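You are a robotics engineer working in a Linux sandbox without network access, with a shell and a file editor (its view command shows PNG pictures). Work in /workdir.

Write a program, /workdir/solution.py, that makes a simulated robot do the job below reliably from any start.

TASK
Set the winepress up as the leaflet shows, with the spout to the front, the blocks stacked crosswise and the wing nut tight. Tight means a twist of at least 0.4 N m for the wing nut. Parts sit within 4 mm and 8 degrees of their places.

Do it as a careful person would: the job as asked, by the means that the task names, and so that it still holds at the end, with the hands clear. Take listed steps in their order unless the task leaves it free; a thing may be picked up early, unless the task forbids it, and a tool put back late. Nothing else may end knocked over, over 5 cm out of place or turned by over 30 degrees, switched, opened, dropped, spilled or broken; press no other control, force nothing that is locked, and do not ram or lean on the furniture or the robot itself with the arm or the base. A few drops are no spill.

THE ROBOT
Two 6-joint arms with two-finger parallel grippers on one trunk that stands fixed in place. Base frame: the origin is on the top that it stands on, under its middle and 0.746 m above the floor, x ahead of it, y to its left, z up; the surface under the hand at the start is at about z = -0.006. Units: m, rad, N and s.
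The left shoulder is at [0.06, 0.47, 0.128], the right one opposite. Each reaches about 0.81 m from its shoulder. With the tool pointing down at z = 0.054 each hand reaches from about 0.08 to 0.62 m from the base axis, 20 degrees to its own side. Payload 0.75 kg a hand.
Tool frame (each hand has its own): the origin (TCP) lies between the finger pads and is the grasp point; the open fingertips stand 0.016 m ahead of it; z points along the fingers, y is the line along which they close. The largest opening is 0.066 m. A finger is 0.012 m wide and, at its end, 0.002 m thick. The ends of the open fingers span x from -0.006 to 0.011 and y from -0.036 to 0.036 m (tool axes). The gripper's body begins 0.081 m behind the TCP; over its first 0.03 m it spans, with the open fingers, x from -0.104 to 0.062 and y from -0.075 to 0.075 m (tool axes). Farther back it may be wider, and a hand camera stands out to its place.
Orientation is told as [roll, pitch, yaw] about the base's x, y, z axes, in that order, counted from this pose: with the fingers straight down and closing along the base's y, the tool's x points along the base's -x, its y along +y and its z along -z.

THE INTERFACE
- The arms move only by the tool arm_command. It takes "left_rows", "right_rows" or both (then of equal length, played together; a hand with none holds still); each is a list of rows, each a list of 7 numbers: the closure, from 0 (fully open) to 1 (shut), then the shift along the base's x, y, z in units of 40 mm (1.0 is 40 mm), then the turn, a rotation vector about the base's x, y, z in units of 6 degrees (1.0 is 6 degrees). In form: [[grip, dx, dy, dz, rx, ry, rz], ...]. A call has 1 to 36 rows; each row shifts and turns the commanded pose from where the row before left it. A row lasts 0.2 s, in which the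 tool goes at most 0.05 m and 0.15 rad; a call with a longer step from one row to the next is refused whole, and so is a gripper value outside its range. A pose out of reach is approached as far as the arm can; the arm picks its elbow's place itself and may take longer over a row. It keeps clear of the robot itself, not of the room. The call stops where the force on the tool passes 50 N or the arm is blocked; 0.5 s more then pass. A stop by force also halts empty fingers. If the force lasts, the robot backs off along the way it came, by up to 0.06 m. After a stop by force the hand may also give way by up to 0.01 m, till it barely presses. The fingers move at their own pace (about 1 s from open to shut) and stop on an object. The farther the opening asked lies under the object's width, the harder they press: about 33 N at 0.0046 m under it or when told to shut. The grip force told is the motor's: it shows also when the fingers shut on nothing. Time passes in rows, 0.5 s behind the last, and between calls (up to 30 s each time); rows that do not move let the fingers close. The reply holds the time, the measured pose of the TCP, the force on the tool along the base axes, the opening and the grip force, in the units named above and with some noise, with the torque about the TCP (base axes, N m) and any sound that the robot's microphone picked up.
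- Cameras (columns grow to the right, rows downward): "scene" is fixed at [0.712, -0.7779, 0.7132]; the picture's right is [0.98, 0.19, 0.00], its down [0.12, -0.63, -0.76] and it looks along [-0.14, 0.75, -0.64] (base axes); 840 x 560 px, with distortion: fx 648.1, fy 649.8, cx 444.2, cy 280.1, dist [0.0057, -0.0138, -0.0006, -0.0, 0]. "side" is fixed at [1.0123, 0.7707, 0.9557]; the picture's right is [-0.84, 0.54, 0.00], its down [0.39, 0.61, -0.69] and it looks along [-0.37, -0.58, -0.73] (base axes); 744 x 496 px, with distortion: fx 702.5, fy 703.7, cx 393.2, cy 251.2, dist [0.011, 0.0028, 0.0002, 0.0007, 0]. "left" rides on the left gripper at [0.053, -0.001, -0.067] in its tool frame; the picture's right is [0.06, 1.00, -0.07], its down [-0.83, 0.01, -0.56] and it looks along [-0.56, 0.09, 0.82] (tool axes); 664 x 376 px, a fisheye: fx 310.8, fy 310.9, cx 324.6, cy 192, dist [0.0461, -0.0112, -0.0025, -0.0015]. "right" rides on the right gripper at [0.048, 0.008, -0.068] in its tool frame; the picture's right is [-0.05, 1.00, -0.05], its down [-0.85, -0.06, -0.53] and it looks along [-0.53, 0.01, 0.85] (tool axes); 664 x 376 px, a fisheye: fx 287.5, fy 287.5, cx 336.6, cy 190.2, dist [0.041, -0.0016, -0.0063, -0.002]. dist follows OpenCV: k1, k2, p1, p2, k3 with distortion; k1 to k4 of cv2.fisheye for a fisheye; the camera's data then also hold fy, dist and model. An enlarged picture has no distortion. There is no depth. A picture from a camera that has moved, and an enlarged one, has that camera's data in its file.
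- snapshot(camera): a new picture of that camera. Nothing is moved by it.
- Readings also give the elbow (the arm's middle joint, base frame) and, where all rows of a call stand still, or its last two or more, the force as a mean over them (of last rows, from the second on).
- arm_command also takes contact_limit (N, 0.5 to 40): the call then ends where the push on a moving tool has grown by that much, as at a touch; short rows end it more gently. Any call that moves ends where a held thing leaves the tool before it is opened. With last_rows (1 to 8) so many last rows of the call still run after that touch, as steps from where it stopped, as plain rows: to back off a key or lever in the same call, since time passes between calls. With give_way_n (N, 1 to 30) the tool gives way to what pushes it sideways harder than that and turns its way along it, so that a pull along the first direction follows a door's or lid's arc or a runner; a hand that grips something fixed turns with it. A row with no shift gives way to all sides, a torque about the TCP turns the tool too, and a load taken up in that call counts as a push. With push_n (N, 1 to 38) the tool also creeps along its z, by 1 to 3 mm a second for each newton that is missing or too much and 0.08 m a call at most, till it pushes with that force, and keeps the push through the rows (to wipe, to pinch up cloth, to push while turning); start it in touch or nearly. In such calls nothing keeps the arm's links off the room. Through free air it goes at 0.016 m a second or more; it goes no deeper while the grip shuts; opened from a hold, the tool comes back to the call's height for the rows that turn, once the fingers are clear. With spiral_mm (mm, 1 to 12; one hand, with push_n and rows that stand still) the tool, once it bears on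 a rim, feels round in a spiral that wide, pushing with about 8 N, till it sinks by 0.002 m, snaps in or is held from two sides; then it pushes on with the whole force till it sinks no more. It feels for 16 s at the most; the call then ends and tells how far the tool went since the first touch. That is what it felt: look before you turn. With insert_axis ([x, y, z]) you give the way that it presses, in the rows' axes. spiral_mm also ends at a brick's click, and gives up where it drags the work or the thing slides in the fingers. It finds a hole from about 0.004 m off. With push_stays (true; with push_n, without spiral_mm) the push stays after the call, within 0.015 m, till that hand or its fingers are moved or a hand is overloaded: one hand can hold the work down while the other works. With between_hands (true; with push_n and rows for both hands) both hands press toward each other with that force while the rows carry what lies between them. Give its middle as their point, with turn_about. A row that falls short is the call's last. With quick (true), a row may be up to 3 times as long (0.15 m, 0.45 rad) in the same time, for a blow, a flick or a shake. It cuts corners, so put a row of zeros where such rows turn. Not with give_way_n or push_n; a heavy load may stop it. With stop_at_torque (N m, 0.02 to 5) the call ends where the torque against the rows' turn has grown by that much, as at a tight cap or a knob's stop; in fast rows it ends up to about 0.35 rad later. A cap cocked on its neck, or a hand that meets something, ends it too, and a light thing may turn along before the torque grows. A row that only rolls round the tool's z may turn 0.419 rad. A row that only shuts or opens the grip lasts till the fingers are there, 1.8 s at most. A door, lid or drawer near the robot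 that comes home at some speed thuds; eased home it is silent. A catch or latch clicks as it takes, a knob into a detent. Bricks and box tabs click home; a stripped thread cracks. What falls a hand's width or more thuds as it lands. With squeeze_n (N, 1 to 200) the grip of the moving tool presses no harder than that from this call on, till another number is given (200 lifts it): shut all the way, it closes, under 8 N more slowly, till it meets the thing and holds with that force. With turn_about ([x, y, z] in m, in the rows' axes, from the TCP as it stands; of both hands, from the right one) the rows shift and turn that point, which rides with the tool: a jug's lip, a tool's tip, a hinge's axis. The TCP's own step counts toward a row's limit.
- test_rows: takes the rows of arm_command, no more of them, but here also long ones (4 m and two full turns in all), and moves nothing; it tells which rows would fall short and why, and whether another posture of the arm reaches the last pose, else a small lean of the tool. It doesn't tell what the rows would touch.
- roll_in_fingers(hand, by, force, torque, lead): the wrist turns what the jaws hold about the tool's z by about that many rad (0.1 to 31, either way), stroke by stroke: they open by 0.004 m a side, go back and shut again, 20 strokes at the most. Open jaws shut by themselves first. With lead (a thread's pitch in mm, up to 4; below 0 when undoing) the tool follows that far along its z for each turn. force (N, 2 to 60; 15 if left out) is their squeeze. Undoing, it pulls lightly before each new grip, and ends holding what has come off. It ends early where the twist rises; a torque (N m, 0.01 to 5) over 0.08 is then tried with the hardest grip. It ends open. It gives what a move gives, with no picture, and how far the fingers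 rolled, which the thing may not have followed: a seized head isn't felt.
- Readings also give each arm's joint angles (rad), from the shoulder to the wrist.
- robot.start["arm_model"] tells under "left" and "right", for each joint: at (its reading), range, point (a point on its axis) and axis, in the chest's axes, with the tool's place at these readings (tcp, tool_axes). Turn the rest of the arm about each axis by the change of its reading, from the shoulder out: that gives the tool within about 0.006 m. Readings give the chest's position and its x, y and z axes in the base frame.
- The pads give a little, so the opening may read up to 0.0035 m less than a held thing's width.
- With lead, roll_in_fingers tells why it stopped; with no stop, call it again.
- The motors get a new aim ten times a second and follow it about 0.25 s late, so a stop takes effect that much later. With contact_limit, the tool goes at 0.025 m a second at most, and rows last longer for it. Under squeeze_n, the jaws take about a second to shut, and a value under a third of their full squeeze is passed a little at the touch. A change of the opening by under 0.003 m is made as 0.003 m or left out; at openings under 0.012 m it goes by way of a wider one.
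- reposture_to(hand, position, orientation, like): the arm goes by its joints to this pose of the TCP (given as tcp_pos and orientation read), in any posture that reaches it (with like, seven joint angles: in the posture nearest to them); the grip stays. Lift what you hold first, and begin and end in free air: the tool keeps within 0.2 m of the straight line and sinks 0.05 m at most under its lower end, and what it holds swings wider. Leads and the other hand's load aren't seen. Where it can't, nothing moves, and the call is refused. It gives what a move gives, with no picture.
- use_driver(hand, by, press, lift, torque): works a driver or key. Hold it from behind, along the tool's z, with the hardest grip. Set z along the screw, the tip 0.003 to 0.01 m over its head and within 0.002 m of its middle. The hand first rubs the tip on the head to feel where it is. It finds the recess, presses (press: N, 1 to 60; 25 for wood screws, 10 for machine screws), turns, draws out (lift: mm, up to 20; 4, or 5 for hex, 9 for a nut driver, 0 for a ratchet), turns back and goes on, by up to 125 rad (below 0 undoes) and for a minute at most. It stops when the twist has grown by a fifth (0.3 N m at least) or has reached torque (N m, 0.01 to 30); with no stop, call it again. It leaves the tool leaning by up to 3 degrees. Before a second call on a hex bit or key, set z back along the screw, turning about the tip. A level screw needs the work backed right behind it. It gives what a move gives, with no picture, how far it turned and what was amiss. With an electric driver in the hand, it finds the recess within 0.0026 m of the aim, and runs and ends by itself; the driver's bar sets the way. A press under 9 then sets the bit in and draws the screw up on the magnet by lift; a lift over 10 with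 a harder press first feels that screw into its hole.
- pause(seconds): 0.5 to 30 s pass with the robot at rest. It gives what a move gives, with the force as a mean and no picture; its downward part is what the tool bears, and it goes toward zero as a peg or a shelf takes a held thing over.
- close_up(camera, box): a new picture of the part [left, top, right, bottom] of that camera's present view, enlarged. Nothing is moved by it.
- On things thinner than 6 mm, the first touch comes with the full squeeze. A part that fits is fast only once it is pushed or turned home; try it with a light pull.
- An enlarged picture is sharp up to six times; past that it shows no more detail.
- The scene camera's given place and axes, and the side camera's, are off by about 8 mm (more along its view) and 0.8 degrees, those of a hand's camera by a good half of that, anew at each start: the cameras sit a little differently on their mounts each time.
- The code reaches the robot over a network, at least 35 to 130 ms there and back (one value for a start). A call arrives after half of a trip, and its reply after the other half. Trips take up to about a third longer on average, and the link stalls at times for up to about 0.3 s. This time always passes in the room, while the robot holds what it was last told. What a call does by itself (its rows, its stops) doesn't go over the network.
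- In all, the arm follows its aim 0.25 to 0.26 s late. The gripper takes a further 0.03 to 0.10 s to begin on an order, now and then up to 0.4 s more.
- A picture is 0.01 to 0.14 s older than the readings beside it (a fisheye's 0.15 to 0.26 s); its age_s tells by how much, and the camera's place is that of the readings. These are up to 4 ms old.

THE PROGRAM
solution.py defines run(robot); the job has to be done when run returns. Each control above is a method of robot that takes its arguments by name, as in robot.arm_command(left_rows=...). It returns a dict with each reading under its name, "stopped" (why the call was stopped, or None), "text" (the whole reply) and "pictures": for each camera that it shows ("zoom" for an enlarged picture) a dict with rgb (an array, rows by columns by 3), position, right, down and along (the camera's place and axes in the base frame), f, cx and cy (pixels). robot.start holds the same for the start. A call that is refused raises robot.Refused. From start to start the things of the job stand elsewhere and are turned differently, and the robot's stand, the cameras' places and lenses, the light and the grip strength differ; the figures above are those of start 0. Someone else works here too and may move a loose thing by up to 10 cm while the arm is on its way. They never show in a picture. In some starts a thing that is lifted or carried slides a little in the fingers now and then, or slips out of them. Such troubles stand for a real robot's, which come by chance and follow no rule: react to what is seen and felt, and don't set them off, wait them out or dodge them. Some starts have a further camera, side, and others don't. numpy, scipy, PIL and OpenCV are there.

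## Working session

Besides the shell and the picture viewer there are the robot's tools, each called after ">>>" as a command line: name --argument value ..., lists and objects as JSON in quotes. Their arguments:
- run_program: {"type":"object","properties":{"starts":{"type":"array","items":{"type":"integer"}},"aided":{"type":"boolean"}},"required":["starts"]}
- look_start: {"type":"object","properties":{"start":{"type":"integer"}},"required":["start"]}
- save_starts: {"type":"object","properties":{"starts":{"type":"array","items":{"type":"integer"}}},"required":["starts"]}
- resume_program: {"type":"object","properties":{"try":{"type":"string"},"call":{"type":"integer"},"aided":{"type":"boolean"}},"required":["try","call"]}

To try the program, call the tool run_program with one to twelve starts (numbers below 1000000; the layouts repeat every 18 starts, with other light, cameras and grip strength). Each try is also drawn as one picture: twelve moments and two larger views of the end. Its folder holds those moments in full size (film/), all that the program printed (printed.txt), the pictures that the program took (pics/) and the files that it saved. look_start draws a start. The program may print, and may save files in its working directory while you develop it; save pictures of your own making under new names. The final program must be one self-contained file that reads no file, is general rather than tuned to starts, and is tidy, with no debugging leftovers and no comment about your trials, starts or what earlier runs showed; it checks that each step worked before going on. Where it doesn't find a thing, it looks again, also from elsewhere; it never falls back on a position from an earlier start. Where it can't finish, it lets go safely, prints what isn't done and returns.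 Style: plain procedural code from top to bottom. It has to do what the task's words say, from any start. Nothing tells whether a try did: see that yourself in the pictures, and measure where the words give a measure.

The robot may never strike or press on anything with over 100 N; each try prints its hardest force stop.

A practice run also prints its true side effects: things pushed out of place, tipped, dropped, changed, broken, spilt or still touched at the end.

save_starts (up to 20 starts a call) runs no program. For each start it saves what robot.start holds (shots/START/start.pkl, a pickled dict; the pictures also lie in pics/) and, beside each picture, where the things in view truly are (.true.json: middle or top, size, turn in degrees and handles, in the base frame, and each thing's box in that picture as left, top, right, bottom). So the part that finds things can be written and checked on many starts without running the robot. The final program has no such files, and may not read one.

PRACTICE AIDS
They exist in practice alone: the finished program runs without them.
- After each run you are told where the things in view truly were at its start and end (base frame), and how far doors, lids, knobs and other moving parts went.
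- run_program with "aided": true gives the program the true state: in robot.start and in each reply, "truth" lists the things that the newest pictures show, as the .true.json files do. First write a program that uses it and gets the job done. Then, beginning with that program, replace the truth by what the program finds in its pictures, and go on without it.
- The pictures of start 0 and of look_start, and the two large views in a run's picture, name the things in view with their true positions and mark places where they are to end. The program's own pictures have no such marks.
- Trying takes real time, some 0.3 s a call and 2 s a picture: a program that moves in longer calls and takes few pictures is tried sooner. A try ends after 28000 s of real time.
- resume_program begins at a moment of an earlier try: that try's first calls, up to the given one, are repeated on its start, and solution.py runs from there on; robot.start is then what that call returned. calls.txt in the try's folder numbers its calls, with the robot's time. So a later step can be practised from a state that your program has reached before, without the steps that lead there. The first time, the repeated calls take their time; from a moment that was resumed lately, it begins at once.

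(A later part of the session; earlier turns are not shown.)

```bash
cd /workdir && export OMP_NUM_THREADS=1 OPENBLAS_NUM_THREADS=1; python3 dev/judge.py 030; for n in 54 56 57 58 59; do echo == $n; grep WIND runs/030_start$n/log.txt | tail -2 | sed 's/pa(.*mo([^)]*)//; s/ba([^)]*)//' | cut -c1-260; grep -c WIND runs/030_start$n/log.txt; done
cat > tmp/t17.py <<'EOF'
exec(open('/workdir/dev/off.py').read())
for run in ('024_start30','025_start30','024_start33','024_start27'):
    restore(run,'end'); R={c:(kw,r) for c,kw,r,h in rows(run)}; o=[]; ref=None
    for l in open(f'runs/{run}/log.txt').read().split('STEP tighten')[1].split('\n'):
        if ' shut ' in l: o.append('\n')
        if ' twist ' in l:
            c=int(l.split()[0][1:]); kw,r=R[c]; h=list(kw)[0][:-5]; state['reply']=R[max(k for k in R if k<c)][1]; q0=read_joints(h); state['reply']=r; q=read_joints(h)
            T={t['name']:t for t in pickle.load(open(f'runs/{run}/p{c+1:04d}.pkl','rb'))['truth']}
            if 'wing nut' not in T: continue
            a=T['wing nut']['yaw']-T['winepress stand']['yaw']; ref=a if ref is None else ref; d=(ref-a+90)%360-90
            b,f=torque_bounds(h,q); tau=motor_torques(h)-(b+f)/2-(f-b)/2*np.clip((q-q0)/.003,-1,1); J=jacobian(h,q)
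            P=np.diag(np.array([4,4,4,.4,.4,10])**2); w=P@J@np.linalg.solve(J.T@P@J+np.diag(np.array([.3,2,1.5,.07,.3,.05])**2),tau)
            o.append('%d:%.0f(%.0f)'%(d,-w[5]*100,float(l.split()[3])*100)+(' t%d'%(np.arccos(-tool(h)[2,2])/DEG) if o[-1]=='\n' else ''))
    print(run,*o)
EOF
python3 tmp/t17.py
```

```text
030_start54 OK  pa 0.8 ba 2.5 mo 1.8 mo 1.5 lo 1.8 lo 1.2 up 2.1 up 0.5 pl 0.5 nu 0.6 gap 0.6 3586s
030_start55 OK  pa 0.3 ba 0.4 mo 0.8 mo 1.0 lo 1.0 lo 2.9 up 0.7 up 0.6 pl 0.7 nu 0.9 gap 10.2 2577s
030_start56 BAD pa 2.4 ba 3.3 mo 2.5 mo 2.0 lo 3.0 lo 3.5 up 4.2! up 1.3 pl 1.7 nu 0.3 gap -0.1 4404s
030_start57 BAD pa 1.7 ba 2.2/5 mo 2.2 mo 2.5 lo 4.1! lo 3.2 up 3.2 up 5.0! pl 1.8 nu 0.1 gap 0.6 4432s
030_start58 OK  pa 1.0 ba 1.8 mo 2.4 mo 1.9 lo 2.3 lo 2.6 up 2.5 up 1.7 pl 1.8 nu 0.5 gap 0.2 4156s
030_start59 OK  pa 0.8 ba 1.8 mo 1.9/3 mo 1.0/3 lo 1.3 lo 1.7 up 1.8 up 0.7 pl 1.5 nu 0.8 gap 0.4 4207s
== 54
c748 t1308 WIND left 0 -5 -3 6 11 25 gap -0.6 yaw -151 [(0.195, 29.0, 0)] [([0.454, 0.308], -2.0, 0)]  bl(-1,-22 y-179) bl(-0,19 y180) bl(-20,-1 y90) bl(21,-3 y-90) pl(-0,-1 y17) nu(-0,-0 y31)
c795 t1359 WIND left 1 -5 -6 23 28 37 47 54 60 58 61 77 87 gap -0.6 yaw 163 [(0.195, -17.0, 0)] [([0.449, 0.308], -7.0, 0)]  bl(-0,-22 y180) bl(1,19 y179) bl(-20,0 y89) bl(22,-2 y-91) pl(0,-0 y16) nu(0,1 y-10)
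14
== 56
c948 t1694 WIND left 0 -3 -3 -3 1 -1 1 1 0 -1 12 25 gap -0.7 yaw 117 [(0.2, 118.0, 0)] [([0.413, 0.228], 120.0, 0)]  bl(-2,-22 y179) bl(-3,21 y-0) bl(-22,-0 y-90) bl(17,0 y89) pl(-2,1 y-41) nu(-0,-0 y-2)
c983 t1738 WIND left 1 -1 -4 26 36 48 52 66 69 81 gap -0.7 yaw 86 [(0.2, 86.0, 0)] [([0.413, 0.228], 120.0, 0)]  bl(-3,-23 y179) bl(-3,21 y-1) bl(-22,-0 y-90) bl(17,-1 y89) pl(-2,-1 y-41) nu(-0,-0 y-34)
13
== 57
c997 t1668 WIND left 0 -1 -2 -2 1 -2 -0 4 2 7 4 19 gap -0.6 yaw 101 [(0.207, -79.0, 0)] [([0.399, 0.218], 0.0, 0)]  bl(1,-25 y1) bl(1,18 y1) bl(-19,-4 y91) bl(22,-3 y91) pl(0,-1 y143) nu(0,0 y-79)
c1028 t1708 WIND left 1 -6 -4 21 31 36 57 73 89 gap -0.7 yaw 74 [(0.207, -106.0, 0)] [([0.399, 0.218], 0.0, 0)]  bl(1,-25 y1) bl(1,18 y1) bl(-19,-4 y91) bl(23,-3 y91) pl(1,-1 y143) nu(0,0 y-106)
12
== 58
c867 t1508 WIND right 0 -5 12 26 gap -0.6 yaw -74 [(0.204, 106.0, 0)] [([0.426, -0.227], 43.0, 0)]  bl(-1,-19 y-179) bl(-1,24 y-179) bl(-21,1 y90) bl(22,3 y-89) pl(-1,2 y77) nu(1,0 y63)
c902 t1546 WIND right 1 -3 -8 30 34 43 60 65 71 92 gap -0.6 yaw -105 [(0.204, 75.0, 0)] [([0.426, -0.226], 43.0, 0)]  bl(-1,-19 y-179) bl(-1,24 y-179) bl(-20,0 y91) bl(22,2 y-89) pl(-2,1 y77) nu(-0,-0 y32)
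14
== 59
c861 t1411 WIND left 0 -15 1 -1 -2 -3 -3 1 -0 -1 3 11 19 gap -0.5 yaw 99 [(0.207, -80.0, 0)] [([0.407, 0.223], 85.0, 0)]  bl(-1,-21 y0) bl(-1,21 y-180) bl(-21,-0 y-90) bl(20,0 y90) pl(-1,1 y-158) nu(1,1 y-165)
c901 t1456 WIND left 1 -5 -9 10 30 35 38 46 54 70 74 91 gap -0.5 yaw 60 [(0.207, -120.0, 0)] [([0.407, 0.223], 85.0, 0)]  bl(-2,-21 y0) bl(-1,21 y-180) bl(-22,1 y-91) bl(20,-1 y89) pl(-1,1 y-160) nu(1,1 y155)
15
024_start30 
 0:-12(-11) t51 5:4(-0) 10:-3(15) 14:24(64) 19:28(42) 24:31(67) 24:25(62) 25:25(44) 25:18(33) 25:9(3) 
 26:29(22) t52 31:30(52) 35:47(42) 39:55(67) 44:77(82) 48:22(8)
025_start30 
 0:-1(-3) t38 5:-4(-8) 10:1(3) 15:17(9) 20:22(10) 25:19(16) 30:36(44) 35:46(66) 
 56:62(65) t48 60:73(64) 64:71(63) 68:100(92) 68:25(25) 68:-12(13) 

024_start33 
 0:19(22) t37 5:23(28) 10:36(28) 15:34(39) 19:50(49) 24:58(66) 29:64(75) 31:67(78) 31:53(76) 31:39(56) 31:40(62) 34:80(128) 37:133(157) 
 39:51(67) t52 39:47(84) 39:54(107)
024_start27 
 0:13(-8) t51 3:14(8) 3:-5(-7) 4:2(-1) 4:-15(-21) 4:-10(-14) 4:-21(-22) 4:-33(-54) 7:33(40) 12:42(45) 15:45(92) 
 17:-6(-7) t44 22:3(-9) 27:4(6) 32:-1(15) 37:-9(21) 42:4(13) 47:-7(9) 52:-5(4) 57:-5(-7) 62:3(-3) 65:117(130) 65:26(64)
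```

```bash
cd /workdir && ls && wc -l src/*
```

```text
build.py
dev
lg
mont.py
pics
runs
shots
solution.py
src
start0
tmp
  150 src/a_geometry.py
  310 src/b_shapes.py
  261 src/c_vision.py
  233 src/e_motion.py
  190 src/f_plan.py
  174 src/g_search.py
  366 src/g_skills.py
  196 src/h_nut.py
  154 src/z_run.py
 2034 total
```

```bash
cd /workdir && cat src/h_nut.py && cat src/z_run.py
```

```text
# ---------------------------------------------------------------- sliding the stand

def slide_costs(shifts):
    """For each shift of the stand a cost that grows with its length, near other things and near the board's edge."""
    outline, tree = np.vstack([skin("stand")[:300], swept((0.085, 0.05), np.arange(0, 6.3, 0.15))]), obstacles(*stack())
    free = np.min([tree.query(apply(frame(shifts * part) @ place("stand"), outline), distance_upper_bound=0.05)[0].min(1) for part in (0.5, 1)], 0)
    feet = apply(frame(shifts) @ place("stand"), swept((0.095 * scale(), 0), LEGS * DEG))
    return 0.3 * norm(shifts) + 0.015 * (norm(shifts) > 0.001) + 3 * np.maximum(0.03 - free, 0) + ~over_board(feet, 0.014).all(1)


def shifts_within(length):
    steps = np.arange(-45, 46) * 0.01
    return np.array([(x, y, 0) for x in steps[30:-30] for y in steps if np.hypot(x, y) < length])


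def reach_to(hand, shifts):
    return norm((place("stand")[:3, 3] + shifts - SHOULDER[hand])[..., :2])


def sliding(shift, angle=0.0):
    """The easiest way to slide and turn the stand by so much: its cost, the hand, the grip and the stand's poses on the way."""
    way = nudged(place("stand"), np.linspace(0, 1, int(norm(shift) / 0.06) + 2)[:, None] * np.r_[shift, 0, 0, angle])
    (level, costs), tree, found = grips("stand"), obstacles("stand"), [(np.inf, None, None, way)]
    for hand in HANDS:
        tools = way[:, None] @ level
        total = costs + strain(joints_for(hand, np.concatenate([tools, backed_off(tools)]))).max(0) + 12 * abs(angle)
        usable = np.flatnonzero(np.isfinite(total))
        if len(usable):
            total[usable] += grip_crowding("stand", way[0], hand, tools[0, usable], 0, tree)
            found.append((total.min(), hand, level[total.argmin()], way))
    return min(found, key=lambda choice: choice[0])


def slide_stand(cost, hand, grip, way):
    """Slides the stand over the board with all that is on it, and looks at it every few centimetres."""
    if cost > 12:
        raise Trouble("there is no free grip on the stand")
    stand_by(other(hand), [raised(pose @ grip, height) for pose in way for height in (0, 0.1)])
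    grasp("stand", hand, grip)
    for pose in way[1:] @ inverse(way[0]) @ tool(hand):
        before = tool(hand)
        glide(hand, pose, 0.005)
        motion = nudged(before, difference(tool(hand), before) * FLAT) @ inverse(before)
        state["belief"].update({name: motion @ place(name) for name in stack()})
        loosen(stack(), 0.003 * SLID)
        loosen(known(("board", "stand", *PARTS)), 0.002 * FLAT)
        if not sees("stand", hand, "scene"):
            raise Trouble("the stand did not come along")
    release(hand, "stand")
    loosen(stack(), 0.002 * SLID)
    sees("stand", hand, other(hand), "scene")


def shut_in(name, shift):
    """Whether a block would be much harder to take once the stand is shifted and bears the pan and the basket."""
    poses, present = aside(name, place("stand")[:3, 3] + shift), saved()
    now = best_plan(name, inverse(place("stand")) @ poses)[0]
    state["belief"]["stand"] = frame(shift) @ place("stand")
    for part in known(("pan", "basket")):
        state["belief"][part] = on_stand(places(part)[0][0])
    later = best_plan(name, inverse(place("stand")) @ poses)[0]
    state.update(present)
    return later > now + 2


def slide_between_arms():
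    """Slides the stand to where both arms reach over it, the one with the basket best. A block that it would shut in is moved first."""
    shifts = shifts_within(0.125)
    near, far = [reach_to(hand, shifts) for hand in sorted(HANDS, key=lambda hand: norm(SHOULDER[hand] - middle_of("basket")))]
    shift = shifts[(2 * np.maximum(near - 0.58, 0) + np.maximum(far - 0.625, 0) + slide_costs(shifts)).argmin()]
    for name in sorted(known(BLOCKS), key=lambda name: (not carrier(name), from_spindle(name)))[:1]:
        if carrier(name) or shut_in(name, shift):
            move_aside(name, place("stand")[:3, 3] + shift)
    if norm(shift) > 0.001:
        slide_stand(*sliding(shift))


def slide_under_wrist():
    """Slides the press so near to a shoulder that the hand can stand upright over the nut. Gives that hand."""
    shifts = shifts_within(0.45)
    for _ in range(3):
        choices = []
        for hand in HANDS:
            if reach_to(hand, 0) < 0.46:
                return hand
            costs = 4 * np.maximum(reach_to(hand, shifts) - 0.435, 0) + slide_costs(shifts)
            choices += [(costs.min(), sliding(shifts[costs.argmin()], degrees * DEG)) for degrees in (0, -15, 15)]
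        slide_stand(*min(choices, key=lambda choice: choice[0] + 0.02 * choice[1][0])[1])
    raise Trouble("the press does not get near enough to a shoulder")


# ---------------------------------------------------------------- the nut

FINGERTIP = np.array([0.003, 0, 0.011])
PITCH = 0.0017 / (2 * np.pi)
OVER_WINGS = 0.023
SEATED, TIGHT = 0.16, 0.4


def cranking(stance, angles, height=0.0):
    """Tool poses that put the shut fingertips on the circle of the nut's wings, at these azimuths.

    A stance is the azimuth that the fingers point to, their tilt, and how much more they tilt on the far side.
    """
    azimuth, tilt, more = stance
    tips = place("nut")[:3, 3] + swept((0.035 * scale(), 0.026 * scale() + height), angles)
    return frame(tips) @ pointing(azimuth, tilt + more * np.cos(angles - azimuth)) @ frame(-FINGERTIP)


def points_nut():
    """Pushes the lying nut round until a wing points at the nearer shoulder. Tells whether there was a need and a way."""
    hand = min(HANDS, key=lambda hand: norm(place("nut")[:3, 3] - SHOULDER[hand]))
    far, tree, ways = bearing(hand, place("nut")[:3, 3]), obstacles("nut"), []
    off = wrapped(heading(place("nut")) - far, np.pi)
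    for turning in (off, off - np.sign(off) * np.pi):
        angles = far + np.pi + np.sign(turning) * np.linspace(abs(turning) + 42 * DEG, 17 * DEG, int(abs(turning) / (8 * DEG)) + 5)
        for tilt, more in np.array([(25, 0), (33, 0), (41, 0), (48, 0), (46, 6), (50, 6), (53, 6), (56, 7), (59, 7)]) * DEG:
            joints = joints_for(hand, cranking((far, tilt, more), angles))
            if np.isfinite(strain(joints, 0.5)).all():
                cost = (strain(joints, 0.5) + 3 * crowding(hand, joints, 0, tree)).max() + (tilt + more) / (40 * DEG)
                ways += [(cost + abs(turning), (far, tilt, more), angles)] if cost < 6 else []
    if abs(off) < 25 * DEG or not ways:
        return False
    _, stance, angles = min(ways, key=lambda way: way[0])
    stand_by(other(hand), cranking(stance, angles))
    open_to(hand, FULL_OPENING)
    travel(hand, backed_off(cranking(stance, angles)[0]))
    find_again("nut", hand)
    open_to(hand, 0)
    glide(hand, cranking(stance, angles, 0.028)[0])
    settle(hand, cranking(stance, angles)[0], 0.004, 0.003)
    drive(hand, joints_for(hand, cranking(stance, np.r_[angles[1:], angles[-2:-6:-1]])))
    back_off(hand)
    state["belief"]["nut"] = best_turned("nut", place("nut"), views_of("nut", hand, "scene"))
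    loosen(["nut"], [0.005, 0.005, 0, 0, 0, 0.2])
    find_again("nut", hand)
    return True


def over_nut(hand, roll, height=0.0):
    """The upright tool on the spindle's axis, its wrist rolled clockwise by so much and its fingers so far over the wings' middle."""
    centre = place("nut")[:3, 3]
    pose = frame(centre + (0.027 * scale() + height) * Z) @ pointing(bearing(hand, centre) - roll, 0) @ frame(-PAD)
    return eased(hand, pose) if height else pose


def watch_nut(hand, *further):
    """Makes sure that the nut has turned with the fingers, and sees whether the press has too."""
    loosen(["nut"], [0.0002, 0.0002, 0.0002, 0.004, 0.004, 0.1])
    loosen(stack(), [0.001, 0.001, 0, 0.002, 0.002, 0.03])
    if follow(["stand"], views_of("stand", hand, *further, radius=0.2)).get("nut", 0) < GOOD_MATCH:
        raise Trouble("the nut has not turned with the fingers")


def wind(hand, seated):
    """Turns the nut through one stroke of the wrist, with the open fingers against both wings. Gives the torques felt.

    The stroke ends where the nut seats. Once it has, it ends at twice the torque asked or where the whole press turns.
    """
    first = (bearing(hand, place("nut")[:3, 3]) - heading(place("nut")) + 10 * DEG) % np.pi - 160 * DEG
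    step, limit = (5 * DEG, 2 * TIGHT) if seated else (14 * DEG, SEATED)
    drive(hand, route(hand, [read_joints(hand), joints_for(hand, over_nut(hand, first, OVER_WINGS))], 0.03))
    settle(hand, over_nut(hand, first), 0.0015)
    before, torques = place("stand"), []
    for roll in np.arange(first + 30 * DEG, 160 * DEG, step):
        glide(hand, over_nut(hand, roll), 0.05)
        torques.append((motor_torques(hand) - torque_bounds(hand, read_joints(hand))[1])[5])
        state["belief"]["nut"] = nudged(place("nut"), -np.clip(roll - first - 39 * DEG, 0, step) * np.array([0, 0, PITCH, 0, 0, 1]))
        if seated:
            watch_nut(hand, "scene")
        if torques[-1] > limit or abs(difference(place("stand"), before)[5]) > 7 * DEG:
            break
    glide(hand, over_nut(hand, roll - 20 * DEG))
    glide(hand, over_nut(hand, roll - 20 * DEG, OVER_WINGS))
    watch_nut(hand, other(hand), "scene")
    return torques


def tighten():
    """Winds the nut down to the plate and on. Tells whether it took more than the torque asked before the press turned along."""
    hand, torques = slide_under_wrist(), [0.0]
    stand_by(other(hand), [over_nut(hand, 0)])
    open_to(hand, FULL_OPENING)
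    travel(hand, over_nut(hand, 0, OVER_WINGS + 0.01))
    find_again("stand", hand)
    check_turn("nut", views_of("nut", hand, other(hand), "scene"))
    before = place("stand")
    for _ in range(24):
        torques = wind(hand, torques[-1] > SEATED)
        if np.count_nonzero(np.array(torques) > 1.25 * TIGHT) > 1:
            return difference(place("nut"), place("plate"))[2] < 0.023 * scale() + 0.003
        if abs(difference(place("stand"), before)[5]) > 18 * DEG:
            break
    return False


# ---------------------------------------------------------------- the job

# For each round of looking: how far ahead and how far to its own side each hand goes.
OVERVIEWS = (((0.39, 0.17), (0.39, 0.42)), ((0.42, 0.29), (0.41, 0.54)), ((0.35, 0.1), (0.33, 0.35)))
JOB = {"pan": "the pan", "basket": "the basket", "moon": "the half moons", "lower": "the lower blocks",
       "upper": "the upper blocks", "plate": "the plate", "nut": "the wing nut"}


def overviews(spots):
    """Pictures of the board from above, taken by the free hands."""
    views = []
    for hand in HANDS:
        for ahead, aside in spots:
            pose = frame((ahead, np.sign(SHOULDER[hand][1]) * aside, 0.28)) @ pointing(0, 4 * DEG)
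            if not held(hand) and arms_apart(hand, joints_for(hand, pose)[None], read_joints(other(hand))) > 0.05:
                travel(hand, pose)
                open_to(hand, FULL_OPENING)
                views.append(picture(hand))
    return views


def find_things(near, far):
    """Finds what is missing. The things that show best from far serve to tell where the near pictures were taken."""
    present, first = state["reply"], not known(["stand"])
    for what in ("stand", "basket", "pan", "block") if first else ():
        discover(what, far, 0.55)
    for view in near:
        note(view["reply"])
        learn(view)
    for name in known(PARTS) if first else ():
        del state["belief"][name]
    for what in SEARCHES:
        discover(what, near + far, SURE_MATCH)
    note(present)


def survey():
    """Looks over the table, from other places each round, until all things are found."""
    for spots in OVERVIEWS:
        if len(known()) == len(THINGS):
            return
        near = overviews(spots)
        far = list(filter(None, [picture("scene", np.array([0.5, aside, 0.02]), 0.22) for aside in (-0.3, 0, 0.3)]))
        find_things(near, far)
        if known(["stand"]) and len(known(THINGS[:2])) < 2:
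            views = [picture("scene")] + near
            for hand in HANDS:
                stand_by(hand, [tool(other(hand))])
                views.append(picture(hand))
            present = state["reply"]
            find_board(views[1:] + far)
            find_leaflet(views)
            note(present)
    for name in THINGS[2::-1]:
        if not known([name]):
            raise Trouble(f"the {name} is not to be found")


def find_front():
    """Turns the stand's axes so that the FRONT label lies along -y. Where two gaps have no label, it is in the third."""
    seen = [np.full(3, np.nan)]
    for swing in (0, 15, 30):
        for hand in HANDS:
            stand_by(hand, [tool(other(hand))], swing * DEG)
        views = filter(None, [picture(camera, middle_of("stand"), 0.12) for camera in (*HANDS, "scene")])
        views = [view for view in views if learn(view).get("stand", 0) >= GOOD_MATCH]
        check_places(HANDS[0])
        check_turn("stand", views)
        seen += [paleness(view) for view in views]
        pale = np.ma.median(np.ma.masked_invalid(seen), 0).filled(1.35)
        if pale.max() - np.median(pale) > 0.12:
            state["belief"]["stand"] = place("stand") @ about(Z, pale.argmax() * 120 * DEG)
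            return
    raise Trouble("the stand's front does not show")


def let_fall(name):
    """Supposes that a part which has left the fingers lies on whatever was below it."""
    hand_over(name, None)
    tree = obstacles(name, "stand")
    while clearance(apply(place(name), skin(name)), tree, 0.003).min() > 0.0015:
        state["belief"][name] = raised(place(name), -0.0015)
    loosen([name], JUMP, middle_of(name))


def recover():
    """After a mishap: frees the hands, and finds what is no longer where it was."""
    for hand in HANDS:
        name = held(hand)
        if name and holds(hand, name):
            continue
        if name:
            let_fall(name)
        if state["closure"][hand] == 1:
            open_to(hand, reading(hand, "finger_gap") + 0.012)
        if least_room(hand, read_joints(hand)[None], FULL_OPENING, obstacles())[0] < 0.006:
            back_off(hand)
        if name and not sees(name, hand, other(hand), "scene"):
            del state["belief"][name]
    survey()


def attempt(step, *arguments):
    """Does a step. After a mishap it puts things in order and tries again, a few times."""
    for count in range(7):
        try:
            if count:
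                recover()
            return step(*arguments)
        except (Trouble, state["robot"].Refused) as trouble:
            reason = str(trouble)
            print(f"Mishap: {reason}.")
    raise Trouble(reason)


def withdraw():
    for name in known([held(hand) for hand in HANDS]):
        move_aside(name, place("stand")[:3, 3])
    for hand in HANDS if known(["stand"]) else ():
        stand_by(hand, [tool(other(hand))])


def left_undone(tight):
    """Looks at the press once more. Gives what is not as the leaflet shows."""
    if state["seats"]:
        for name in state["seats"]:
            loosen([name], 0.001 * SLID)
        follow([name for name in stack() if name in LOOSE_FITS], views_of("stand", *HANDS, "scene", radius=0.2))
    state["seats"] = {name: seat for name, seat in state["seats"].items() if name == "nut" or sits(name, seat[1], 0.004, 8 * DEG)}
    return [f"{what} in place" for step, what in JOB.items() if vacant(step)] + ([] if tight else ["the wing nut tight"])


def run(robot):
    begin(robot)
    for hand in HANDS:
        fit(prepared(state["lenses"][hand], hand), fingers(hand))
    tight = False
    try:
        attempt(survey)
        attempt(slide_between_arms)
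        attempt(find_front)
        for step, what in JOB.items():
            attempt(fill, step)
            if vacant(step):
                raise Trouble(f"{what} will not sit right")
        tight = attempt(tighten)
    except Trouble as trouble:
        print(f"Giving up: {trouble}.")
    try:
        attempt(withdraw)
    except Trouble as trouble:
        print(f"The hands are not clear: {trouble}.")
    undone = left_undone(tight)
    print(f"Not done: {', '.join(undone)}." if undone else "The winepress is set up and its wing nut is tight.")
```

```bash
cd /workdir && cat src/a_geometry.py src/e_motion.py
```

```text
"""Sets the winepress up: pan, basket, half moons, crossed blocks, plate and a tight wing nut.

One Kalman filter holds the places of the things and cameras and the errors of the arms. It is fed by
fitting edge models of the things to the pictures. Poses are 4 x 4 matrices; units are m and rad.
"""
import cv2
import numpy as np
from scipy.spatial import cKDTree
from scipy.spatial.transform import Rotation

X, Y, Z = np.eye(3)
DEG = np.pi / 180
HANDS = ("left", "right")


# ---------------------------------------------------------------- poses

def turn(vector):
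    return Rotation.from_rotvec(vector).as_matrix()


def frame(place=(0, 0, 0), axes=np.eye(3)):
    place, axes = np.asarray(place, float), np.asarray(axes)
    pose = np.zeros(np.broadcast_shapes(place.shape[:-1], axes.shape[:-2]) + (4, 4))
    pose[..., :3, :3], pose[..., :3, 3], pose[..., 3, 3] = axes, place, 1
    return pose


def about(axis, angle):
    """The turn about a unit axis as a pose, for one angle or for many."""
    (x, y, z), angle = axis, np.asarray(angle)[..., None, None]
    cross = np.array([[0, -z, y, 0], [z, 0, -x, 0], [-y, x, 0, 0], [0, 0, 0, 0]])
    return np.eye(4) + np.sin(angle) * cross + (1 - np.cos(angle)) * (cross @ cross)


def inverse(pose):
    return np.linalg.inv(pose)


def apply(pose, points):
    return points @ np.swapaxes(pose[..., :3, :3], -1, -2) + (pose[:3, 3] if pose.ndim == 2 else pose[..., None, :3, 3])


def nudged(pose, step):
    """The pose shifted, and turned about its own origin, by six numbers in its parent's axes."""
    return frame(pose[..., :3, 3] + step[..., :3], turn(step[..., 3:]) @ pose[..., :3, :3])


def difference(pose, origin):
    return np.r_[pose[:3, 3] - origin[:3, 3], Rotation.from_matrix(pose[:3, :3] @ origin[:3, :3].T).as_rotvec()]


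def raised(pose, height):
    return frame(Z * height) @ pose


def norm(vector):
    return np.linalg.norm(vector, axis=-1)


def unit(vector):
    return vector / np.maximum(norm(vector), 1e-12)[..., None]


def heading(pose):
    return np.arctan2(pose[1, 0], pose[0, 0])


def wrapped(angle, period=2 * np.pi):
    return (angle + period / 2) % period - period / 2


# ---------------------------------------------------------------- shapes, given in mm

def edge(start, end, face_a, face_b, spacing=2.0):
    """Samples of a straight edge: point, direction and the normals of the two faces that meet in it."""
    count = max(1, round(norm(end - start) / spacing))
    points = start + (np.arange(count)[:, None] + 0.5) / count * (end - start)
    return np.stack(np.broadcast_arrays(points, unit(end - start), face_a, face_b), 1)


def loft(low, high):
    """Edge samples and triangles of the solid between two polygons in space."""
    low, high = np.array(low, float), np.array(high, float)
    if np.cross(low, np.roll(low, -1, 0)).sum(0) @ (high - low).sum(0) < 0:
        low, high = high, low
    low_next, high_next = np.roll(low, -1, 0), np.roll(high, -1, 0)
    sides = unit(np.cross(high_next - low, high - low_next))
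    bottom, top = unit(np.cross(low_next, low).sum(0)), unit(np.cross(high, high_next).sum(0))
    edges, faces = [], []
    for i, (a, b, c, d) in enumerate(zip(low, low_next, high_next, high)):
        edges += [edge(a, b, sides[i], bottom), edge(d, c, sides[i], top), edge(a, d, sides[i - 1], sides[i])]
        faces += [[a, b, c], [a, c, d], [high.mean(0), d, c], [low.mean(0), b, a]]
    return np.concatenate(edges), np.array(faces)


def prism(outline, low, high):
    return loft([(*p, low) for p in outline], [(*p, high) for p in outline])


def box(x0, x1, y0, y1, z0, z1):
    return prism([(x0, y0), (x1, y0), (x1, y1), (x0, y1)], z0, z1)


def fin(outline, width, degrees):
    """An upright slab with a (radius, height) outline that points the given way."""
    return loft(*[apply(about(Z, degrees * DEG), np.array([(r, y, z) for r, z in outline])) for y in (-width / 2, width / 2)])


def swept(point, angles):
    return np.c_[point[0] * np.cos(angles), point[0] * np.sin(angles), np.full(len(angles), point[1])]


def lathe(outline, gap=0.0):
    """A (radius, height) outline swept about z, but for a gap around -y."""
    outline = np.array(outline, float)
    following = np.roll(outline, -1, 0)
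    along = unit(following - outline)
    outward = along[:, ::-1] * [1, -1]
    facets = np.linspace(gap, 2 * np.pi - gap, 49) - np.pi / 2
    middles = (facets[1:] + facets[:-1]) / 2
    edges, faces = [], []
    for i, (a, b) in enumerate(zip(outline, following)):
        ring_a, ring_b = swept(a, facets[::2]), swept(b, facets[::2])
        if a[0] > 0:
            angles = np.linspace(facets[0], facets[-1], max(16, round(np.pi * a[0])), endpoint=False)
            edges.append(np.stack([swept(a, angles), swept((1, 0), angles + np.pi / 2),
                                   swept(outward[i - 1], angles), swept(outward[i], angles)], 1))
            faces.append(np.stack([ring_a[:-1], ring_a[1:], ring_b[1:]], 1))
        if b[0] > 0:
            faces.append(np.stack([ring_a[:-1], ring_b[1:], ring_b[:-1]], 1))
        if a[0] > 0 and abs(outward[i, 0]) > 0.3:
            for point in np.linspace(a, b, 2 * max(1, round(norm(b - a) / 2)) + 1)[1::2]:
                edges.append(np.stack([swept(point, middles), swept(along[i], middles),
                                       swept(outward[i], facets[:-1]), swept(outward[i], facets[1:])], 1))
    return np.concatenate(edges), np.concatenate(faces)


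def shape(*pieces, size=(0, 0, 0), grain=0.002):
    """Edges to fit, faces that hide and skin points to keep clear of. size tells which factors scale its axes."""
    edges = np.concatenate([piece[0] for piece in pieces])
    faces = np.concatenate([piece[1] for piece in pieces]) / 1000
    areas = norm(np.cross(faces[:, 1] - faces[:, 0], faces[:, 2] - faces[:, 0])) / 2
    random = np.random.default_rng(0)
    chosen = random.choice(faces, int(areas.sum() / grain ** 2), p=areas / areas.sum())
    skin = np.einsum("ni,nij->nj", random.dirichlet((1, 1, 1), len(chosen)), chosen)
    return {"points": edges[:, 0] / 1000, "along": edges[:, 1], "face_a": edges[:, 2], "face_b": edges[:, 3],
            "sharp": (edges[:, 2] * edges[:, 3]).sum(1) < 0.8, "faces": faces, "skin": skin, "size": list(size)}


# ---------------------------------------------------------------- moving an arm

STIFFNESS = np.array([200, 137, 310, 80, 130, 40])
TORQUE_NOISE = np.array([0.8, 0.8, 0.5, 0.1, 0.1, 0.1])
PAD = np.array([0.003, 0, 0.009])
FULL_OPENING = 0.066


def send(hand, steps):
    """Plays rows of shifts and turns with the present closure."""
    rows = [[state["closure"][hand], *map(float, step / np.repeat([0.04, 6 * DEG], 3))] for step in steps]
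    for first in range(0, len(rows), 36):
        note(state["robot"].arm_command(**{f"{hand}_rows": rows[first:first + 36]}))
        if state["reply"]["stopped"]:
            raise Trouble(f"the {hand} arm stopped: {state['reply']['stopped']}")


def open_to(hand, opening):
    closure = float(np.clip(1 - opening / FULL_OPENING, 0, 1))
    if abs(closure - state["closure"][hand]) > 0.02:
        state["closure"][hand] = closure
        send(hand, np.zeros((3, 6)))


def weight(hand):
    """Force and torque about the TCP from what the hand holds."""
    name = held(hand)
    if name is None:
        return np.zeros(6)
    force = -9.81 * state["mass"][kind(name)] * Z
    return np.r_[force, np.cross(place(name)[:3, 3] - tool(hand)[:3, 3], force)]


def torque_bounds(hand, joints):
    """The motor torques at which the joints begin to turn backward and forward."""
    pose, lifting = links(hand, joints)[2], -jacobian(hand, joints).T @ weight(hand)
    reach = norm((apply(pose, -HAND_LENGTH * Z) - SHOULDER[hand])[:2])
    middle = np.array([0, 0.34 - 2.7 * reach, -0.2, 0, 0, 0]) + lifting
    width = np.array([0.45, 0.45 + 5.3 * reach, 1.7, 0.1, 0.35, 0.08]) + 0.2 * np.abs(lifting)
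    return np.array([middle - width, middle + width])


def motor_torques(hand):
    """What the motors spend now. The robot tells the part that goes into friction as a force at the wrist."""
    force = np.array(state["reply"].get(f"{hand}_mean force", reading(hand, "ft_force")))
    torque = reading(hand, "torque") - np.cross(HAND_LENGTH * read_pose(hand)[:3, 2], force - weight(hand)[:3])
    return -jacobian(hand, read_joints(hand)).T @ np.r_[force, torque]


def drive(hand, path):
    """Follows joint angles, a row each. The aim leads every joint by what it takes to overcome its friction."""
    last, torque = read_joints(hand), motor_torques(hand)
    surprise = torque - (state["aim"].get(hand, last) - last) * STIFFNESS
    lead, senses = torque - 0.65 * np.clip(surprise, -TORQUE_NOISE, TORQUE_NOISE), np.zeros(6)
    aims = [last + lead / STIFFNESS]
    for joints in path:
        backward, forward = torque_bounds(hand, joints)
        moving = np.abs(joints - last) > 0.0012
        senses = np.where(moving, np.sign(joints - last), senses)
        lead = np.select([senses < 0, senses > 0], [backward, forward], np.clip(lead, backward, forward))
        if len(aims) == 1:
            aims.append(last + lead / STIFFNESS)
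        last, aim = np.where(moving, joints, last), joints + lead / STIFFNESS
        step = difference(*links(hand, np.array([aim, aims[-1]]))[2])
        aims += list(np.linspace(aims[-1], aim, int(max(norm(step[:3]) / 0.046, norm(step[3:]) / 0.14)) + 2)[1:])
    state["aim"][hand] = aims[-1]
    poses = links(hand, np.array(aims + aims[-1:] * 2))[2]
    send(hand, [difference(b, a) for a, b in zip(poses, poses[1:])])


def weigh(hand):
    """Learns the mass of a part from the torque with which the shoulder has just lifted it."""
    what, lever = kind(held(hand)), norm((place(held(hand))[:3, 3] - SHOULDER[hand])[:2])
    more = (torque_bounds(hand, read_joints(hand))[0] - motor_torques(hand))[1] / (11.8 * lever)
    state["mass"][what] = np.clip(state["mass"][what] + more / (1 + (0.2 / MASS[what]) ** 2), 0.5 * MASS[what], 1.4 * MASS[what])


def glide(hand, pose, stride=0.012):
    """Goes to a pose so that the tool, or the part that it holds, moves in a straight line."""
    pivot = state["belief"].get(held(hand), frame())
    step = difference(pose @ pivot, tool(hand) @ pivot)
    count = int(max(norm(step[:3]) / stride, norm(step[3:]) / (5 * stride))) + 1
    path = joints_for(hand, nudged(tool(hand) @ pivot, step * np.arange(1, count + 1)[:, None] / count) @ inverse(pivot))
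    if not np.isfinite(strain(path, spare=0)).all() or np.abs(np.diff([read_joints(hand), *path], axis=0)).max() > 0.7:
        raise Trouble(f"out of the {hand} arm's reach")
    drive(hand, path)


def settle(hand, pose, level=0.0009, height=0.0015):
    """Glides to a pose and corrects until the readings are within these bounds of it. Tells whether they are."""
    for _ in range(5):
        miss = difference(pose, tool(hand))
        if norm(miss[:2]) < level and abs(miss[2]) < height and norm(miss[3:]) < 0.012:
            return True
        glide(hand, pose)
    return False


# ---------------------------------------------------------------- keeping clear

LOWEST = np.array([-2.5, -1.2, 0.8, -2.9, 0.12, -2.95])
HIGHEST = np.array([2.5, 1.19, 2.8, 2.9, 1.97, 2.95])
BERTH = 0.03
TIP_POINTS = SHAPES["finger+"]["points"][SHAPES["finger+"]["sharp"]]


def strain(joints, spare=1.0):
    """A cost that grows toward the joints' limits, the stretched elbow and the straight wrist, and is infinite at them."""
    room = np.minimum(joints - LOWEST, HIGHEST - joints) - spare * np.array([0.1, 0.03, 0.13, 0.15, 0.12, 0.15])
    cost = (np.maximum(1 - room / [0.3, 0.15, 0.25, 0.8, 0.25, 0.5], 0) ** 2) @ [1, 1, 2, 1, 1, 1]
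    return np.where((room > 0).all(-1), cost, np.inf)


def skin(name):
    return SHAPES[kind(name)]["skin"] * factors(name)


def middle_of(name):
    return apply(place(name), skin(name).mean(0))


def obstacles(*without):
    return cKDTree(np.vstack([-Z] + [apply(place(name), skin(name)) for name in known(THINGS[1:]) if name not in without]))


def over_board(points, border=0.0):
    return (np.abs(apply(inverse(place("board")), points)[..., :2]) < factors("board")[:2] * BOARD_SIZE / 2 - border).all(-1)


def clearance(points, tree, horizon):
    ground = place("board")[2, 3] - 0.0115 * ~over_board(points, -0.005) if known(["board"]) else 0.02
    return np.minimum(tree.query(points, distance_upper_bound=horizon)[0], points[..., 2] - ground)


def room(hand, joints, opening, tree, horizon, load=np.zeros((0, 3))):
    """For each posture, how far the points of the fingertips and the load, and the arm's balls, are from other things."""
    centres, radii = body(hand, joints, opening)
    tips = TIP_POINTS + Y * opening / 2
    balls = np.zeros(centres.shape[:2])
    for group in (radii < 0.02, radii >= 0.02):
        balls[:, group] = clearance(centres[:, group], tree, 1.45 * radii[group].max() + horizon) - radii[group]
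    return clearance(apply(tool(hand, joints), np.concatenate([tips, tips * [1, -1, 1], load])), tree, horizon), balls, radii


def crowding(hand, joints, opening, tree):
    """For each posture a cost that is 0 with room to spare and passes 1 about where the arm touches something."""
    tips, balls, radii = room(hand, joints, opening, tree, 0.004)
    return 0.5 * (np.maximum(1 - tips / 0.004, 0) ** 2).sum(1) + 2 * (np.maximum(1 - balls / (0.45 * radii), 0) ** 2).sum(1)


def least_room(hand, joints, opening, tree):
    name = held(hand)
    load = apply(state["belief"][name], skin(name)[:400]) if name else np.zeros((0, 3))
    return np.hstack(room(hand, joints, opening, tree, BERTH, load)[:2]).min(1, initial=BERTH)


def arms_apart(hand, joints, other_joints):
    """The least distance between one arm in any of these postures and the other arm."""
    (mine, my_radii), (its, its_radii) = body(hand, joints, FULL_OPENING), body(other(hand), other_joints, FULL_OPENING)
    return np.nanmin(norm(mine[:, :, None] - its) - my_radii[:, None] - its_radii, initial=1.0)


def lifted(hand, pose, height, reach=0.555):
    """The pose raised, and drawn toward the shoulder as far as it takes to keep the wrist within reach."""
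    wrist = apply(raised(pose, height), -HAND_LENGTH * Z) - SHOULDER[hand]
    excess = max(norm(wrist[:2]) - np.sqrt(max(reach ** 2 - wrist[2] ** 2, 0.02)), 0) if height else 0
    return frame(-excess * unit(wrist * [1, 1, 0])) @ raised(pose, height)


def eased(hand, pose):
    """The pose tilted outward by a few degrees if that keeps the elbow from stretching."""
    angles = np.arange(0, 11, 2) * DEG
    poses = nudged(pose, angles[:, None] * np.r_[0, 0, 0, unit(np.cross(pose[:3, 3] - SHOULDER[hand], Z))])
    return poses[(strain(joints_for(hand, poses), 0.2) + 25 * angles).argmin()]


def route(hand, corners, stride):
    """Joint angles through these corners, in steps that move the tool by about a stride."""
    path = []
    for start, end in zip(corners, corners[1:]):
        poses = links(hand, np.linspace(start, end, 6))[2]
        steps = np.array([difference(b, a) for a, b in zip(poses, poses[1:])])
        count = int(np.ceil(max(norm(steps[:, :3]).sum(), norm(steps[:, 3:]).sum() / 4, np.abs(end - start).max() / 5) / stride - 0.05))
        path += list(np.linspace(start, end, count + 1)[1:])
    return np.array(path or [corners[-1]])


def exits(hand, joints, tree):
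    """Ways out from a posture as lists of postures: upward by some heights, also after a step into the roomiest direction."""
    pose, firsts, ways = tool(hand, joints), [[joints]], []
    for step in ((0.035, 0.035), (0.05, 0.01), (0.085, 0.01)):
        steps = swept(step, np.arange(12) * np.pi / 6 + heading(pose))
        paths = [joints_for(hand, frame(steps * part) @ pose) for part in (0.25, 0.5, 0.75, 1)]
        usable = np.isfinite(strain(np.array(paths), spare=0)).all(0)
        if usable.any():
            free = sum(np.sqrt(np.maximum(least_room(hand, path[usable], reading(hand, "finger_gap"), tree), 0)) for path in paths)
            firsts.append([joints, paths[-1][usable][(free - 0.003 * strain(paths[-1][usable], spare=0)).argmax()]])
    for first in firsts:
        ups = [joints_for(hand, lifted(hand, tool(hand, first[-1]), height)) for height in (0.04, 0.1, 0.16, 0.22, 0.28)]
        ways += [first] + [first + [up] for up in ups if np.isfinite(strain(up, spare=0))]
    return ways


def travel(hand, pose):
    """Goes to a pose by a short way that keeps the arm and its load clear."""
    start, end, tree = read_joints(hand), joints_for(hand, pose), obstacles(held(hand))
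    if not np.isfinite(strain(end, spare=0)):
        raise Trouble(f"out of the {hand} arm's reach")
    ends = np.array([start, end])
    free_at_ends = least_room(hand, ends, reading(hand, "finger_gap"), tree)

    def length(way):
        return norm(np.diff(tool(hand, np.array(way))[:, :3, 3], axis=0)).sum()

    def risk(way):
        path = route(hand, way, 0.012)
        from_ends = norm(tool(hand, path)[:, None, :3, 3] - tool(hand, ends)[:, :3, 3])
        wanted = (free_at_ends + from_ends / 3).min(1, initial=BERTH)
        free = least_room(hand, path, reading(hand, "finger_gap"), tree)
        blocked = (free < np.minimum(wanted - 0.006, 0.004)).any() or arms_apart(hand, path[2::3], read_joints(other(hand))) < 0.025
        return np.inf if blocked else (np.maximum(wanted - free, 0) ** 3).sum() / 0.02 ** 3

    outs, ins = [[(risk(way), way) for way in exits(hand, joints, tree)] for joints in ends]
    ways = [(a + b + length(out + back[::-1]), out, back) for a, out in outs for b, back in ins]
    best = (np.inf, None)
    for least, out, back in sorted(ways, key=lambda way: way[0]):
        if least < best[0]:
            best = min(best, (least + risk([out[-1], back[-1]]), out + back[::-1]), key=lambda way: way[0])
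    if best[1] is None:
        raise Trouble(f"no free way for the {hand} arm")
    drive(hand, route(hand, best[1], 0.018 if held(hand) else 0.028))
```

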